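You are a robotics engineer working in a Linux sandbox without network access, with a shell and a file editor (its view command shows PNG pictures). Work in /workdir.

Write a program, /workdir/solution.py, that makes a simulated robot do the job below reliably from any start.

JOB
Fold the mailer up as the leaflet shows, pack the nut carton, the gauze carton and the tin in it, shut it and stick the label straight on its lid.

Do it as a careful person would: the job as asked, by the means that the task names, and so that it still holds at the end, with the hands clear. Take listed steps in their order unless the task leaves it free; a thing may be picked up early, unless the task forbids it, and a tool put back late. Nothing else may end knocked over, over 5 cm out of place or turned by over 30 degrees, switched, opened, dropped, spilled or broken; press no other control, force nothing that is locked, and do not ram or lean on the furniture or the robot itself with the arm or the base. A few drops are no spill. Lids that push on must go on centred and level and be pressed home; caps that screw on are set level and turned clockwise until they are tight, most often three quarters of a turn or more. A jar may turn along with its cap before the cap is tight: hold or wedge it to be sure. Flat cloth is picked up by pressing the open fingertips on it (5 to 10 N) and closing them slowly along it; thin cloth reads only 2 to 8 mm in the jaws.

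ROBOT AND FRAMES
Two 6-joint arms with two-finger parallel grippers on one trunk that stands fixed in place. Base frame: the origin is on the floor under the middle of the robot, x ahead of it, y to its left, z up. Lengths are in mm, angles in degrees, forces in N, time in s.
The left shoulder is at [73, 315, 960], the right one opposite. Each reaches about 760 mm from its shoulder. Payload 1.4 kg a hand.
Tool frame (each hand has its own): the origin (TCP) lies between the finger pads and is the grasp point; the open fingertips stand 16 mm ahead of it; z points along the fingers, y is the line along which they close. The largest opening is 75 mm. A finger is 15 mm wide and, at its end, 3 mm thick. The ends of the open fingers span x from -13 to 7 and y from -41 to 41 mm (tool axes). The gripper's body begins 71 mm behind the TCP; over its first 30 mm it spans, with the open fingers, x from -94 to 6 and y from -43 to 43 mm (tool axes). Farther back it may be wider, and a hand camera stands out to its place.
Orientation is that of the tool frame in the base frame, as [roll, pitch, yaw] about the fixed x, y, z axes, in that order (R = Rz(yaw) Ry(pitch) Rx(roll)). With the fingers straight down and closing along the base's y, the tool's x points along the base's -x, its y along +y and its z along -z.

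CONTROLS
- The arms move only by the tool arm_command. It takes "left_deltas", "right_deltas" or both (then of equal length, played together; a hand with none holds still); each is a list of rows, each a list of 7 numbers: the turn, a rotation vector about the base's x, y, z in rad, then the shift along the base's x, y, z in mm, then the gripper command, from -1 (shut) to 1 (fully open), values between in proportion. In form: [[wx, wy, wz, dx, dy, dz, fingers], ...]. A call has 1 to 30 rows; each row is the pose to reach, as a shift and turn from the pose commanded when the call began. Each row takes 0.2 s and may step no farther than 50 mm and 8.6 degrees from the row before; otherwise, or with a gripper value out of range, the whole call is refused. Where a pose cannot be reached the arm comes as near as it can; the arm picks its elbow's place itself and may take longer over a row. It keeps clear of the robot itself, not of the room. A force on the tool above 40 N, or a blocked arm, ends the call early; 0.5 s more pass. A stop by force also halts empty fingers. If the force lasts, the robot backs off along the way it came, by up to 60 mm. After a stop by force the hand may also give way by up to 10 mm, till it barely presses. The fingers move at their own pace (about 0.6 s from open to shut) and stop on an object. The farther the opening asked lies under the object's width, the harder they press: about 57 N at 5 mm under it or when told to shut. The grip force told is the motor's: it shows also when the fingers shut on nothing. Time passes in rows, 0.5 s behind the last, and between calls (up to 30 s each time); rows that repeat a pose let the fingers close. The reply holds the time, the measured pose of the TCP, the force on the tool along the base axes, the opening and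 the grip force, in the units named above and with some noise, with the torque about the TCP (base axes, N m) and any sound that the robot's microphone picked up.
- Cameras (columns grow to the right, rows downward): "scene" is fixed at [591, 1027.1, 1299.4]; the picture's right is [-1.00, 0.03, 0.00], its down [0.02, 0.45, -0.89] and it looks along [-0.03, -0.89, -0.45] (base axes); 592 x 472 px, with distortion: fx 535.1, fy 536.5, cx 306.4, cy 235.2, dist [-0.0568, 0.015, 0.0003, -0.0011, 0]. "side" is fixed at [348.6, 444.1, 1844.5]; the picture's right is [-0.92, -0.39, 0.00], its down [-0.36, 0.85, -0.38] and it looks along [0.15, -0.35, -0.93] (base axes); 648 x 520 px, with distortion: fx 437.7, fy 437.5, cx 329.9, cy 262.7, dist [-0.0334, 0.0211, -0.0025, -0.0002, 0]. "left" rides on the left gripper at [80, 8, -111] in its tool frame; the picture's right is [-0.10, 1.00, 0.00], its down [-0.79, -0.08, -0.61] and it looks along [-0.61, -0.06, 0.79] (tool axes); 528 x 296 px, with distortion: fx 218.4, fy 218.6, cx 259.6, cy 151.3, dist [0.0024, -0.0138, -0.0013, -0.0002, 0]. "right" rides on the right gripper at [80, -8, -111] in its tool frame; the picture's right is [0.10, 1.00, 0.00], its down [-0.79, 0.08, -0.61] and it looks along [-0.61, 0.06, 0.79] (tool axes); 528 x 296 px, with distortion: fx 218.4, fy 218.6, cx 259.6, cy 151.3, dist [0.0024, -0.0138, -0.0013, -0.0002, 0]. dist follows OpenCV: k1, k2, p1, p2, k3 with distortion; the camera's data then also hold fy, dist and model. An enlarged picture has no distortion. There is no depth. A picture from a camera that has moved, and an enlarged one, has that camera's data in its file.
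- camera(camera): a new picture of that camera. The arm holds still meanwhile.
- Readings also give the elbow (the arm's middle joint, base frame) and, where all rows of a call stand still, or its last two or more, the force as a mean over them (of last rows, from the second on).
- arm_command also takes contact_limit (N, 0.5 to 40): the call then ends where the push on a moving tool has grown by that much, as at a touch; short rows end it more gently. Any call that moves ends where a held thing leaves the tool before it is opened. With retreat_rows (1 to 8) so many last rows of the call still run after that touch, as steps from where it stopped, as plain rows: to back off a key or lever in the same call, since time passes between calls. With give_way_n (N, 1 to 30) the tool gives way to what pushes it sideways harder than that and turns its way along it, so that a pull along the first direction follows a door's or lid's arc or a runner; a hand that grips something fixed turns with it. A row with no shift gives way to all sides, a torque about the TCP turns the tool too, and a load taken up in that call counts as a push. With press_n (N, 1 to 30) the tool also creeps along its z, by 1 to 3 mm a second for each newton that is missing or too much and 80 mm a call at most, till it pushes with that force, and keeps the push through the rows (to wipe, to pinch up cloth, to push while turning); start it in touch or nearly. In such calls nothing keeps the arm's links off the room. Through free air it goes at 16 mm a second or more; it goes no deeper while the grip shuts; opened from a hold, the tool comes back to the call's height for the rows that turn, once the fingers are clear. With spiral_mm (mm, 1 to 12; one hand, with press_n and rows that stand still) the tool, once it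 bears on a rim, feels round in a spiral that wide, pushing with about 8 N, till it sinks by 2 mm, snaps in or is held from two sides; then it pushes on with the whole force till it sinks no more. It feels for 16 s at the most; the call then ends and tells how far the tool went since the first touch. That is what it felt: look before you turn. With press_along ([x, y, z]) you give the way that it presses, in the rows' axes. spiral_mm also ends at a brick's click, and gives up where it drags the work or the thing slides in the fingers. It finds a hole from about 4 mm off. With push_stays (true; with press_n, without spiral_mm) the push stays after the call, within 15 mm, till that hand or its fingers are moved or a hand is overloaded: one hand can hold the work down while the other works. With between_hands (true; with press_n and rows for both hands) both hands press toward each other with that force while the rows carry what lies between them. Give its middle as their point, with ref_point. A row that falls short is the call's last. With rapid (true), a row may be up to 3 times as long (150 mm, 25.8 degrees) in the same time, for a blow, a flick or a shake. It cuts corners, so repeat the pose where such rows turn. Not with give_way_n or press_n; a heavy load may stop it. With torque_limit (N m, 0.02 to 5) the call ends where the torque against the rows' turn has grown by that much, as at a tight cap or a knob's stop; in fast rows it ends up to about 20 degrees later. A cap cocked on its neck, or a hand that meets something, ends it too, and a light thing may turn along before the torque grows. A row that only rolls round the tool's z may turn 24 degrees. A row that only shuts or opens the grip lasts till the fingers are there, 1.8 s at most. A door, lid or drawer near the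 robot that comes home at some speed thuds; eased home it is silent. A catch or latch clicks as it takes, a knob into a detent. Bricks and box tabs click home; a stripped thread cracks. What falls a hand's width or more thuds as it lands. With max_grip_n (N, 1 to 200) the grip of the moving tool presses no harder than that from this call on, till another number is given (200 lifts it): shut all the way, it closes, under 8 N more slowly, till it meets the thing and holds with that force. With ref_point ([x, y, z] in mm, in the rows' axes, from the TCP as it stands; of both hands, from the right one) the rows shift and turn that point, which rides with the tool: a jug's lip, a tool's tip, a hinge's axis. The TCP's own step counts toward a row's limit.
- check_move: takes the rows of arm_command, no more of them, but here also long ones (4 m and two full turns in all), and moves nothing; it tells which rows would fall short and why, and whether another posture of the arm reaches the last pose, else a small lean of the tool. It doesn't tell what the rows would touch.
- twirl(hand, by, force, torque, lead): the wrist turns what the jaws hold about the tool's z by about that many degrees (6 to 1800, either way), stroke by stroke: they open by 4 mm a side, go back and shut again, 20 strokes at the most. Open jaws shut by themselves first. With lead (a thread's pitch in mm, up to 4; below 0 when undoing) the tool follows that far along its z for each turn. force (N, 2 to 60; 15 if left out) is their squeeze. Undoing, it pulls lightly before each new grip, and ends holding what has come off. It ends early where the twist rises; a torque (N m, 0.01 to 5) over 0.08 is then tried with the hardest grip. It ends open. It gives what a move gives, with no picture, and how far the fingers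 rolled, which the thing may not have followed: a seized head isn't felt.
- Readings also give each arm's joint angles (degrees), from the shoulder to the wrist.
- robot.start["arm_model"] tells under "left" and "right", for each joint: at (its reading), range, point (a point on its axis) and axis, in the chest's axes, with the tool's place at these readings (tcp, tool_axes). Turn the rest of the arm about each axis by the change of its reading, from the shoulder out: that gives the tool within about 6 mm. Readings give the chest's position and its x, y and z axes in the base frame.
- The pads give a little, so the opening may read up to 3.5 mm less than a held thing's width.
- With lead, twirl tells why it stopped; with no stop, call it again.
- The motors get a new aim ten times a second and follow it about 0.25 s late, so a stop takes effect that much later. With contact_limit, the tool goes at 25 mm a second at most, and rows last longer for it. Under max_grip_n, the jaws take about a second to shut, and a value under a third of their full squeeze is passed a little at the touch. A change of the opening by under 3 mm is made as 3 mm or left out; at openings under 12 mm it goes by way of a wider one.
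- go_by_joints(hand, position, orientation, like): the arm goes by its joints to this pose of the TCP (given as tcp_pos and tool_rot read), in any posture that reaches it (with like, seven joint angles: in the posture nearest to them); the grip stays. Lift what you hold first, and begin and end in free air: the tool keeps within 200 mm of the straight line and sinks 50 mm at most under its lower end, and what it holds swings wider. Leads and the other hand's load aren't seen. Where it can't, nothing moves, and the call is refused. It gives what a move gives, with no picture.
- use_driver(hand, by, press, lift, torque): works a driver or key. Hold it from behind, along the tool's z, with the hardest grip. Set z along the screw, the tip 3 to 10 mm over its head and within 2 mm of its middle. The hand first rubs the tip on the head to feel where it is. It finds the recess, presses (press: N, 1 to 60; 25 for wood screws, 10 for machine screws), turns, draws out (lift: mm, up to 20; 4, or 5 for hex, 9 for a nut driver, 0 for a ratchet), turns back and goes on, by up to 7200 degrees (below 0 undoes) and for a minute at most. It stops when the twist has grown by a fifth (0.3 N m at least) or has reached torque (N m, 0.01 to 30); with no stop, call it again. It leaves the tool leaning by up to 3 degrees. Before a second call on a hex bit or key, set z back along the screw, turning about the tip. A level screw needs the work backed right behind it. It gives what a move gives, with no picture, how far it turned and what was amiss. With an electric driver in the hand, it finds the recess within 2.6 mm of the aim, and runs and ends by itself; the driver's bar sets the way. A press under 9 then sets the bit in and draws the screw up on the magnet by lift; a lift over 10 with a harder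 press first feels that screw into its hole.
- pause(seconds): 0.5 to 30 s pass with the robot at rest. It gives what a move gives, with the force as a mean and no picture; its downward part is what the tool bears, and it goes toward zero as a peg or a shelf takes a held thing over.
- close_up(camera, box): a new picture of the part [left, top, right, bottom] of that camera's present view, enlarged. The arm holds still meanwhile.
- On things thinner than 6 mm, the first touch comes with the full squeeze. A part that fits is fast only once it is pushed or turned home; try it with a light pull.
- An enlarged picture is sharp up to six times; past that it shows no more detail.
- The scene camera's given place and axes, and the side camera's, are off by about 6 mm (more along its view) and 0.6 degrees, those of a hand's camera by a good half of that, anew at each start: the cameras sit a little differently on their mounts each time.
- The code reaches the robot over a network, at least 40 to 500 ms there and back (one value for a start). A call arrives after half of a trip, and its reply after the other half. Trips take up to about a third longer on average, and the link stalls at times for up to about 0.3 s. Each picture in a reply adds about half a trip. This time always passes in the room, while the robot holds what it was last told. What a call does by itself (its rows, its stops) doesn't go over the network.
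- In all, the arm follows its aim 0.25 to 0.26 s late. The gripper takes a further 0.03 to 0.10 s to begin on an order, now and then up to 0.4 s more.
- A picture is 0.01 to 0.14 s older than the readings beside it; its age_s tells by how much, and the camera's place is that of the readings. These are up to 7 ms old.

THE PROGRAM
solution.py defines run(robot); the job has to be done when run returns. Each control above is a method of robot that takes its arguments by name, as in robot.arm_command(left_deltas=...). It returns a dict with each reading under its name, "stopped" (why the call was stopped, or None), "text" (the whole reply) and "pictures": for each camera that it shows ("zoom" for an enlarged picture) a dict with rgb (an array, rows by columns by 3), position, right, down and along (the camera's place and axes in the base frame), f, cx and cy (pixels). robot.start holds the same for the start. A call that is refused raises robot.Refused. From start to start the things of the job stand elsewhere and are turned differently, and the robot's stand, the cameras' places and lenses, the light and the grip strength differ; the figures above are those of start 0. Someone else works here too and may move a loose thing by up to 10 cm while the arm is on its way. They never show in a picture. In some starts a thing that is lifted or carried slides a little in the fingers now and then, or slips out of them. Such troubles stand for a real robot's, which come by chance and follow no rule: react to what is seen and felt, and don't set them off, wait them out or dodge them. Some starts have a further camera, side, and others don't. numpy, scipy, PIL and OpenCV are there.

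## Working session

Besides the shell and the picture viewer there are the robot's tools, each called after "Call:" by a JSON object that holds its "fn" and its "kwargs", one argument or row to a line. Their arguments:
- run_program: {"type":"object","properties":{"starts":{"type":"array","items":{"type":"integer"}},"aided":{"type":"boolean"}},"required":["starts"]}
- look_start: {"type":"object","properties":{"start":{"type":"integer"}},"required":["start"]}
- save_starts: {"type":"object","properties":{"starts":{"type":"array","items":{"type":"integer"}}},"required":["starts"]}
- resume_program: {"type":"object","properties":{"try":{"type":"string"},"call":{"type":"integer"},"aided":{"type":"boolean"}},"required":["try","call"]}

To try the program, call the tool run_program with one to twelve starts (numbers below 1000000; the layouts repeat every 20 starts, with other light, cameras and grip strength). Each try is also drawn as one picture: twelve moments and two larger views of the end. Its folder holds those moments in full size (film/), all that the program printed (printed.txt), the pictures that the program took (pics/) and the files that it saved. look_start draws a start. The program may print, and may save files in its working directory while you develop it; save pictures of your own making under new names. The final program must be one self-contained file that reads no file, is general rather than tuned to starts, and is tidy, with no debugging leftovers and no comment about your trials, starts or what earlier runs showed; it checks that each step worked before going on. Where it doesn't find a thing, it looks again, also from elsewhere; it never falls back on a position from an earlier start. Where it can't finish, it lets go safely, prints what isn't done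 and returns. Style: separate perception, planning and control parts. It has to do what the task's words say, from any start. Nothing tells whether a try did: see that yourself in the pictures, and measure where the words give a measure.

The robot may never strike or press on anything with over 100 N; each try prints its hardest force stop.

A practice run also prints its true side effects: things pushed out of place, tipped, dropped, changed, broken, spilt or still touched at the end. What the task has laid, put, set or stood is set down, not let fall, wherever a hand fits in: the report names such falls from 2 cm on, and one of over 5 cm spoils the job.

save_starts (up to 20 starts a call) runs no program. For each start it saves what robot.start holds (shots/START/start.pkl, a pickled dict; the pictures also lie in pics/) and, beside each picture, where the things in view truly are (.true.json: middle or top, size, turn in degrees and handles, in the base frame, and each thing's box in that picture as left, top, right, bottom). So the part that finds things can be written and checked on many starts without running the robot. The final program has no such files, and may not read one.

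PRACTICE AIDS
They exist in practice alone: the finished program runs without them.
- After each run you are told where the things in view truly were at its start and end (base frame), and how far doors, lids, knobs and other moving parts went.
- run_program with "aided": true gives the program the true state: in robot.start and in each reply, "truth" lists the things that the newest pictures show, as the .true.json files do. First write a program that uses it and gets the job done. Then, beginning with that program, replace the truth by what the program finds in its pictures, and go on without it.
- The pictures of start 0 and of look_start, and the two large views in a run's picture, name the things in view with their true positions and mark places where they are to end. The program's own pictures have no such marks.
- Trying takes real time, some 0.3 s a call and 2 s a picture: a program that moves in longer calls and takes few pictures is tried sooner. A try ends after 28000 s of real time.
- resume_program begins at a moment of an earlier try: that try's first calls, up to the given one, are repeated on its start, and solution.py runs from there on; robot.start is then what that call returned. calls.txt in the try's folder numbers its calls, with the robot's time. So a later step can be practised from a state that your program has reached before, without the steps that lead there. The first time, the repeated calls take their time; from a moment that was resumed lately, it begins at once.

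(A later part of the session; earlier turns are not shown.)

View /tmp/m.jpg

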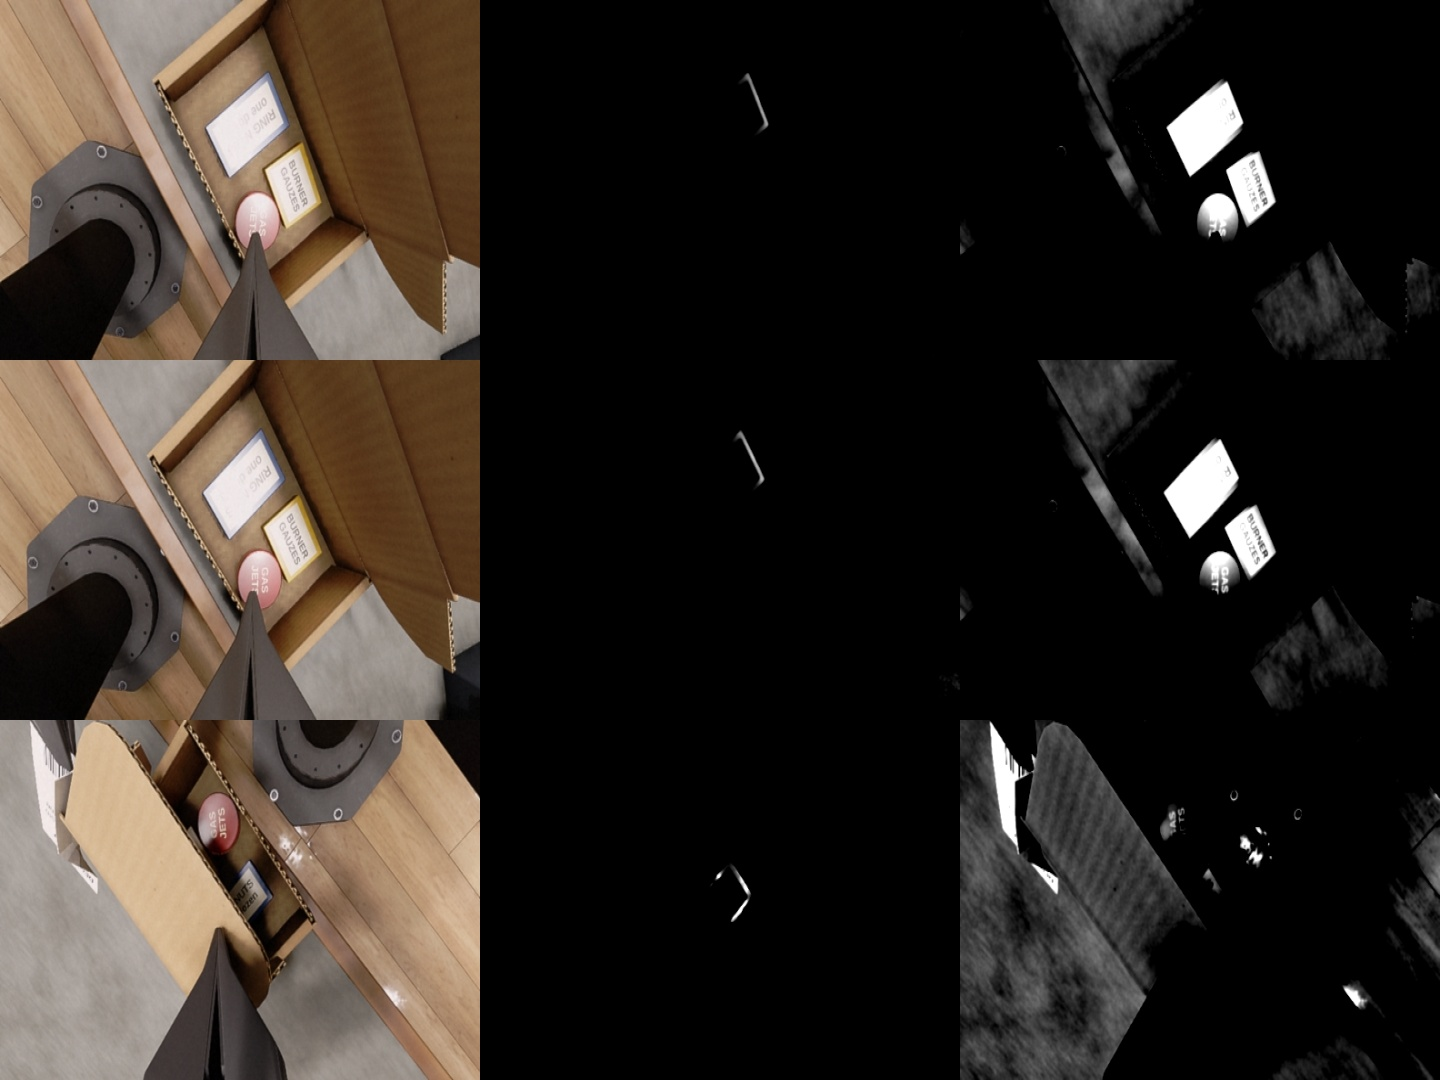

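```bash
cd /workdir && cat > /tmp/th3.py <<'E'
from lib import *
import glob,sys
R=[]
for f in sorted(glob.glob('runs/079*/views.pkl')):
    D=load(f);R.append((int(f.split('start')[1].split('/')[0]),reload(D[0])[1][:8],[(d,*reload(d)) for d in D if d['tag']=='peer']))
TT=pickle.load(open('truths.pkl','rb'))
for n,offs in ('nut carton',(0,.08)),('tin',(0,.06)),('gauze carton',(-.1,0)):
  for off in offs:
    THINGS[n].hue[3]=off;tr=[];fa=[0];box=[];ab=[0];loc=[]
    for st,vs,peers in R:
        b=[0]
        for v in vs:
            p=find_thing([v],n,flat_frame(480,0,-90,TABLE+BOARD),570,-1);(b if np.linalg.norm(p[:2,3]-TT[st%20][n]['centre'][:2])<30 else fa).append(DevJob.merit)
        tr.append(max(b))
        for d,w,(v,) in peers:
            if np.linalg.norm(apply(inverse(w.ground),v.pose[:3,3])[:2])>120 or w.folds['lid']>30: continue
            p=find_thing([v],n,w.ground@frame(p=3*UP),90,-1);t=d['truth'].get(n);(box if t and np.linalg.norm(p[:2,3]-t['centre'][:2])<15 else ab).append(DevJob.merit)
    print(n,off,'survey',min(tr),max(fa),'box',sorted(box),'absent',sorted(ab)[-3:],flush=True)
E
time python3 - < /tmp/th3.py
```

```text
nut carton 0 survey 1.18 0.31 box [0.16, 0.18, 0.2, 0.29, 0.46, 0.47, 0.63] absent [0.1, 0.11, 0.14]
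nut carton 0.08 survey 0.8 0.37 box [0.22, 0.24, 0.27, 0.36, 0.72, 0.74, 0.85] absent [0.22, 0.23, 0.28]
tin 0 survey 0.68 0.44 box [0.27, 0.3, 0.32, 0.32, 0.44, 0.44, 0.46, 0.46, 0.46, 0.47, 0.53, 0.56, 0.58, 0.59, 0.64, 0.7, 0.72, 0.73, 0.74, 0.74, 0.75, 0.78, 0.82, 0.82] absent [0.06, 0.06, 0.07]
tin 0.06 survey 0.5 0.45 box [0.4, 0.4, 0.42, 0.43, 0.45, 0.47, 0.48, 0.48, 0.51, 0.57, 0.63, 0.65, 0.65, 0.66, 0.67, 0.71, 0.73, 0.74, 0.74, 0.77, 0.78, 0.8, 0.82, 0.82] absent [0.14, 0.18, 0.18]
gauze carton -0.1 survey 0.46 0.2 box [0.16, 0.19, 0.26, 0.28, 0.32, 0.37, 0.38, 0.39, 0.4, 0.46, 0.57, 0.58, 0.61, 0.62, 0.62, 0.62, 0.65, 0.67, 0.69, 0.75, 0.76, 0.76, 0.87, 0.89] absent [0.0, 0.0, 0.03]
gauze carton 0 survey 0.7 0.28 box [0.43, 0.44, 0.48, 0.5, 0.53, 0.56, 0.57, 0.57, 0.61, 0.74, 0.76, 0.78, 0.8, 0.81, 0.81, 0.81, 0.84, 0.9, 0.9, 0.9, 0.91, 0.91, 0.91, 0.93] absent [0.03, 0.08, 0.1]
real	0m59.854s
user	0m59.739s
sys	0m0.755s
```

```bash
cd /workdir && python3 - <<'E'
exec(open('/tmp/sub.py').read())
sub('see',"(-2, 3, -1, -0.1)","(-2, 3, -1, -0.03)")
sub('see',"(-1, 0, 1, -0.15)","(-1, 0, 1, -0.05)")
sub('see',"(1, -2, 1, -0.1)","(1, -2, 1, -0.04)")
sub('see',"(0.2 if looks.height else 0.55)","(0.45 if looks.height else 0.55)")
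sub('job',"name, pose, 30, 0.5)","name, pose, 30, 0.3)")
sub('job',"'label', expected, 30, 0.4)","'peeled label', expected, 30, 0.9)")
sub('job',"pose = find_thing(views, name, flat_frame(*place, -90, level), reach)","pose = find_thing(views, name, flat_frame(*place, -90, level), reach, 1 if reach > 200 else 0.8)")
put('job','shows','''
    def shows(self, name, level, share):
        """Whether a thing shows within the mailer's walls at this height; as light may glare, from two sides."""
        plane = self.world.ground @ frame(p=level * UP)
        for hand, dip in ('left', 68), ('right', 78):
            pose = find_thing([self.peer(hand, plane[:3, 3], dip, 340 - level, 110)], name, plane, 90, share)
            self.trace(f'shows {name} {pose is not None and (apply(inverse(plane), pose[:3, 3])[:2], round(yaw_of(inverse(plane) @ pose)))}', hand)
            if pose is not None and self.within_walls(pose):
                return True
        return False

    def within_walls(self, pose):
        return all(np.abs(apply(inverse(self.world.ground), pose[:3, 3]))[:2] < (78, 50))
''')
put('job','pack_items','''
    def pack_items(self):
        def attempt(name, hand, aside):
            self.bring(BOX_PLACE + (0, aside, 0), 25)
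            pose = self.locate(hand, name)
            tried.add(name)
            if not self.within_walls(pose):
                self.pack(hand, name, pose)

        tried, ways = set(), (('left', 0), ('left', -45), ('left', 0), ('right', 0), ('left', -70))
        for item in ITEMS:
            self.until(lambda: item in tried and self.shows(item, CARD, 0.3), f'the {item} is not packed',
                       *(partial(attempt, item, *way) for way in ways))
''')
put('job','stick_label','''
    def stick_label(self):
        def attempt():
            if 'right' not in self.planner.laden:
                self.peel('right', self.locate('right', 'label'))
            self.lay('right')

        def labelled():
            return self.label_grip is not None and not self.planner.laden and self.shows('peeled label', LABEL_SPOT[2], 1)

        def smooth():
            while spots:
                self.press('left', LABEL_SPOT + (0, spots[-1], -1), 36, 8)
                spots.pop()

        spots = [4, 32, -24]
        self.until(labelled, 'the label is not on the lid', *[attempt] * 4)
        self.until(lambda: not spots and labelled(), 'the label does not stick', smooth, smooth, smooth)
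''')
E
grep -n "laden" src/plan.py; grep -n "def laying" -A32 src/plan.py; grep -n "def peeling" -B12 -A22 src/plan.py
```

```text
124:        self.world, self.solids, self.things, self.laden = world, {}, {}, set()
216:        if tips and hand in self.laden:
705:def laying(world, grip):
706-    """The fingers, which have this pose in the label's frame, set its far end on the lid and lower the rest."""
707-    def path(slope):
708-        track = (-37, 90), (-16, 55), (-20, 40), (-27, 25), (-31, 10)
709-        return [Goal(world.ground @ frame(rot((-1, 0, 0), slope), LABEL_SPOT + (0, y, z)) @ frame(p=(0, LABEL_HOLD, 0)) @ grip,
710-                     0, snug=4) for y, z in track]
711-    return [(abs(slope - 32) / 4, slope) for slope in range(28, 47, 2)], path
677-        goals = [Goal(placed(R, apply(G, (20 * SIDE[hand], y + dy, z + dz)), FINGER_BACK), 0,
678-                      min(2.0, (y - y0) / 5) * G[:3, 1], flap_folds(y, z), ('tuck',), snug=3)
679-                 for (y, z), (dy, dz) in zip(track, offs)]
680-        goals[-1].pose = about(apply(goals[-1].pose, TIP), G[:3, 0], 6) @ goals[-1].pose
681-        return goals
682-    leant = aim(G[:3, :3] @ rot((1, 0, 0), 35) @ -UP, -G[:3, 1])
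683-    return fan(leant, range(-20, 21, 10), (-4, 0, 4), weights=(1, 20, 0))[::2], path
684-
685-
686-LABEL_SPOT, LABEL_HOLD, LABEL_DROOP = vec(15, 2, 72), 31.0, 6.0
687-
688-
689:def peeling(label):
690-    """The fingers, sloping down to it, pinch the label's overhanging end by its faces and lift it off the feeder."""
691-    def path(swing, slope, side):
692-        R = rot((-1, 0, 0), slope) @ rot(UP, swing) @ facing((0, 1, 0), side * UP)
693-        track = (-70, 0, 22), (-LABEL_HOLD, 0, 22), (-LABEL_HOLD - 2, 90, 0)
694-        return [Goal(label @ placed(R, vec(0, y, z)), gap) for y, z, gap in track]
695-    return [(abs(swing - 20) / 15 + abs(slope - 30) / 4, swing, slope, side)
696-            for swing, slope, side in product(range(0, 41, 5), (26, 30, 34), (1, -1))], path
697-
698-
699-def flush_grip(label, pose):
700-    """The tool's pose in the label's frame, once fingers that shut in this pose have turned it flush with their pads."""
701-    grip = inverse(label) @ pose
702-    return about(apply(grip, TIP), (1, 0, 0), np.degrees(np.arctan2(-grip[2, 2], grip[1, 2]))) @ grip
703-
704-
705-def laying(world, grip):
706-    """The fingers, which have this pose in the label's frame, set its far end on the lid and lower the rest."""
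707-    def path(slope):
708-        track = (-37, 90), (-16, 55), (-20, 40), (-27, 25), (-31, 10)
709-        return [Goal(world.ground @ frame(rot((-1, 0, 0), slope), LABEL_SPOT + (0, y, z)) @ frame(p=(0, LABEL_HOLD, 0)) @ grip,
710-                     0, snug=4) for y, z in track]
711-    return [(abs(slope - 32) / 4, slope) for slope in range(28, 47, 2)], path
```

```bash
cd /workdir && python3 - <<'E'
exec(open('/tmp/sub.py').read())
sub('job','''        hold = self.plan(other, pressing(self.world, other, *(LABEL_SPOT + (0, 13, -1)), 0, 6, 25))
        self.hold(other, hold)
        rig.grip(hand, 8)
''','''        try:
            hold = self.plan(other, pressing(self.world, other, *(LABEL_SPOT + (0, 13, -1)), 0, 6, 25))
            self.hold(other, hold)
        finally:
            rig.grip(hand, 8)
''')
E
cat > fake_more.py <<'E'
Hands.check_grip=lambda *a:None
DevJob.see=lambda *a:1
S.likeness=lambda *a,**k:np.ones((2,2))
DevRig.keep=lambda *a,**k:None
_find=S.find_thing
def ft(views,name,plane,reach,least=1):
    if reach>500: return _find(views,name,plane,reach)
    if reach==130: return JOB.true_pose(name)
    return plane
S.find_thing=ft
_go=DevJob.go
def go(s,*a): globals()['JOB']=s;_go(s,*a)
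DevJob.go=go
DevJob.trace=lambda s,t,h:t.startswith('FAIL') and print(t)
def ac(s): s.sounds+=['click']*2
DevRig.after_call=ac
_op=Rig.opening
Rig.opening=lambda s,h:3 if JOB.holding.get(h) in ('front','back') and _op(s,h)<1 else _op(s,h)
E
./mk.sh < /tmp/full.py; (timeout 560 ./fk.sh 21 > /tmp/f21.txt &  timeout 560 ./fk.sh 23 > /tmp/f23.txt; wait); cut -c1-200 /tmp/f21.txt /tmp/f23.txt | grep -v 'located\|things'
```

```text
== survey 0s cpu 0s
leaflet 828.0
== centre_blank 6s cpu 7s
== raise_long_walls 7s cpu 7s
== build_left_side 19s cpu 19s
== build_right_side 22s cpu 22s
== pack_items 26s cpu 26s
== fold_wings 29s cpu 29s
== shut_lid 30s cpu 30s
== stick_label 32s cpu 32s
calls 452 pics 167 sim 1439 cpu 34
== survey 0s cpu 0s
leaflet 768.0
== centre_blank 6s cpu 7s
== raise_long_walls 9s cpu 9s
== build_left_side 26s cpu 26s
== build_right_side 28s cpu 29s
== pack_items 32s cpu 32s
== fold_wings 35s cpu 35s
== shut_lid 36s cpu 36s
== stick_label 38s cpu 38s
calls 480 pics 185 sim 1532 cpu 40
```

```bash
cd /workdir
python3 - <<'E'
from lib import *
D=[d for d in load('runs/079_start20/views.pkl') if d['tag'].startswith('look')]
for d in D:
    n=int(d['tag'][4:])
    if n not in range(42,48): continue
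    w,vs=reload(d)
    for t in 'LR':
        for k,a in SIDE_WALL.items(): w.lock(k+t,a,.5)
    w.lock('tilt',0,.5);w.lock('front',89,2);w.lock('back',89,2)
    s=track_mailer(w,vs,d['former']);f=w.folds
    print(n,round(s,2),{k:(round(f[k]),d['fresh'].get(k)) for k in ('lid','tuck','wingL','wingR')})
E
./mk.sh < /tmp/full.py
```

```text
42 0.59 {'lid': (-5, -1.5), 'tuck': (3, None), 'wingL': (90, None), 'wingR': (89, 86.1)}
43 0.59 {'lid': (-6, -1.2), 'tuck': (4, 0.5), 'wingL': (90, 87.9), 'wingR': (87, 86.1)}
44 0.6 {'lid': (10, 12.0), 'tuck': (51, 50.9), 'wingL': (88, None), 'wingR': (86, 86.1)}
45 0.27 {'lid': (90, 12.2), 'tuck': (81, 52.1), 'wingL': (89, None), 'wingR': (86, 86.5)}
46 0.23 {'lid': (84, 12.0), 'tuck': (84, 52.1), 'wingL': (92, None), 'wingR': (84, 86.4)}
47 0.54 {'lid': (12, 12.5), 'tuck': (53, 53.1), 'wingL': (89, None), 'wingR': (85, 86.4)}
```

```bash
cd /workdir && python3 - <<'E'
exec(open('/tmp/sub.py').read())
sub('see',"poor = [name for name, bad in zip(PANELS, score < 0.33 * samples - 1) if bad]","poor = [name for name, bad in zip(PANELS, score < 0.33 * samples - 1) if bad]\n            poor += ['lid'] * int(score.sum() < GOOD_FIT * samples.sum())")
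E
./mk.sh < /tmp/full.py; cat > /tmp/tl.py <<'E'
from lib import *
for run,lo in ('079_start20',44),('079_start21',30):
  D=[d for d in load(f'runs/{run}/views.pkl') if d['tag'].startswith('look')]
  for d in D:
    n=int(d['tag'][4:])
    if n<lo or d['former']['wingL']<60: continue
    w,vs=reload(d)
    for t in 'LR':
        for k,a in SIDE_WALL.items(): w.lock(k+t,a,.5)
    w.lock('tilt',0,.5);w.lock('front',89,2);w.lock('back',89,2)
    s=track_mailer(w,vs,d['former']);f=w.folds;m=d['mailer']
    print(run,n,round(s,2),likeness(w,vs).sum(1),{k:(round(f[k]),d['fresh'].get(k)) for k in ('lid','tuck')},(apply(w.panels()['base'],(0,0,1.5))-m['centre']).round(),round(wrap(w.x[5]-m['yaw'])))
E
python3 - < /tmp/tl.py
```

```text
079_start20 44 0.6 [438.1 734. ] {'lid': (10, 12.0), 'tuck': (51, 50.9)} [-2. -0. -0.] 1
079_start20 45 0.32 [225.6 712. ] {'lid': (9, 12.2), 'tuck': (54, 52.1)} [-9.  1.  0.] -3
079_start20 46 0.23 [ 324.5 1415. ] {'lid': (16, 12.0), 'tuck': (68, 52.1)} [-10.   0.  -1.] 2
079_start20 47 0.54 [436.9 806. ] {'lid': (12, 12.5), 'tuck': (53, 53.1)} [-2. -1. -0.] 0
079_start20 48 0.54 [442.2 814. ] {'lid': (11, 12.4), 'tuck': (53, 53.3)} [-2. -1. -0.] 0
079_start20 49 0.55 [446.5 814. ] {'lid': (11, 12.1), 'tuck': (53, 53.3)} [-2. -1. -0.] 0
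079_start21 35 0.53 [ 681.6 1278. ] {'lid': (-6, -1.4), 'tuck': (4, 0.6)} [ 1. -3.  0.] -1
079_start21 36 0.53 [429.3 814. ] {'lid': (14, 15.4), 'tuck': (48, 47.8)} [ 2. -3.  0.] 0
079_start21 37 0.53 [354.5 669. ] {'lid': (49, 49.8), 'tuck': (48, 47.8)} [ 1. -3.  0.] 0
079_start21 38 0.58 [382.2 656. ] {'lid': (90, 89.3), 'tuck': (84, None)} [ 2. -3.  0.] 0
079_start21 39 0.57 [368.7 651. ] {'lid': (93, None), 'tuck': (86, None)} [ 2. -3.  0.] 0
079_start21 40 0.56 [369.9 655. ] {'lid': (92, None), 'tuck': (87, None)} [ 2. -3.  0.] 0
```

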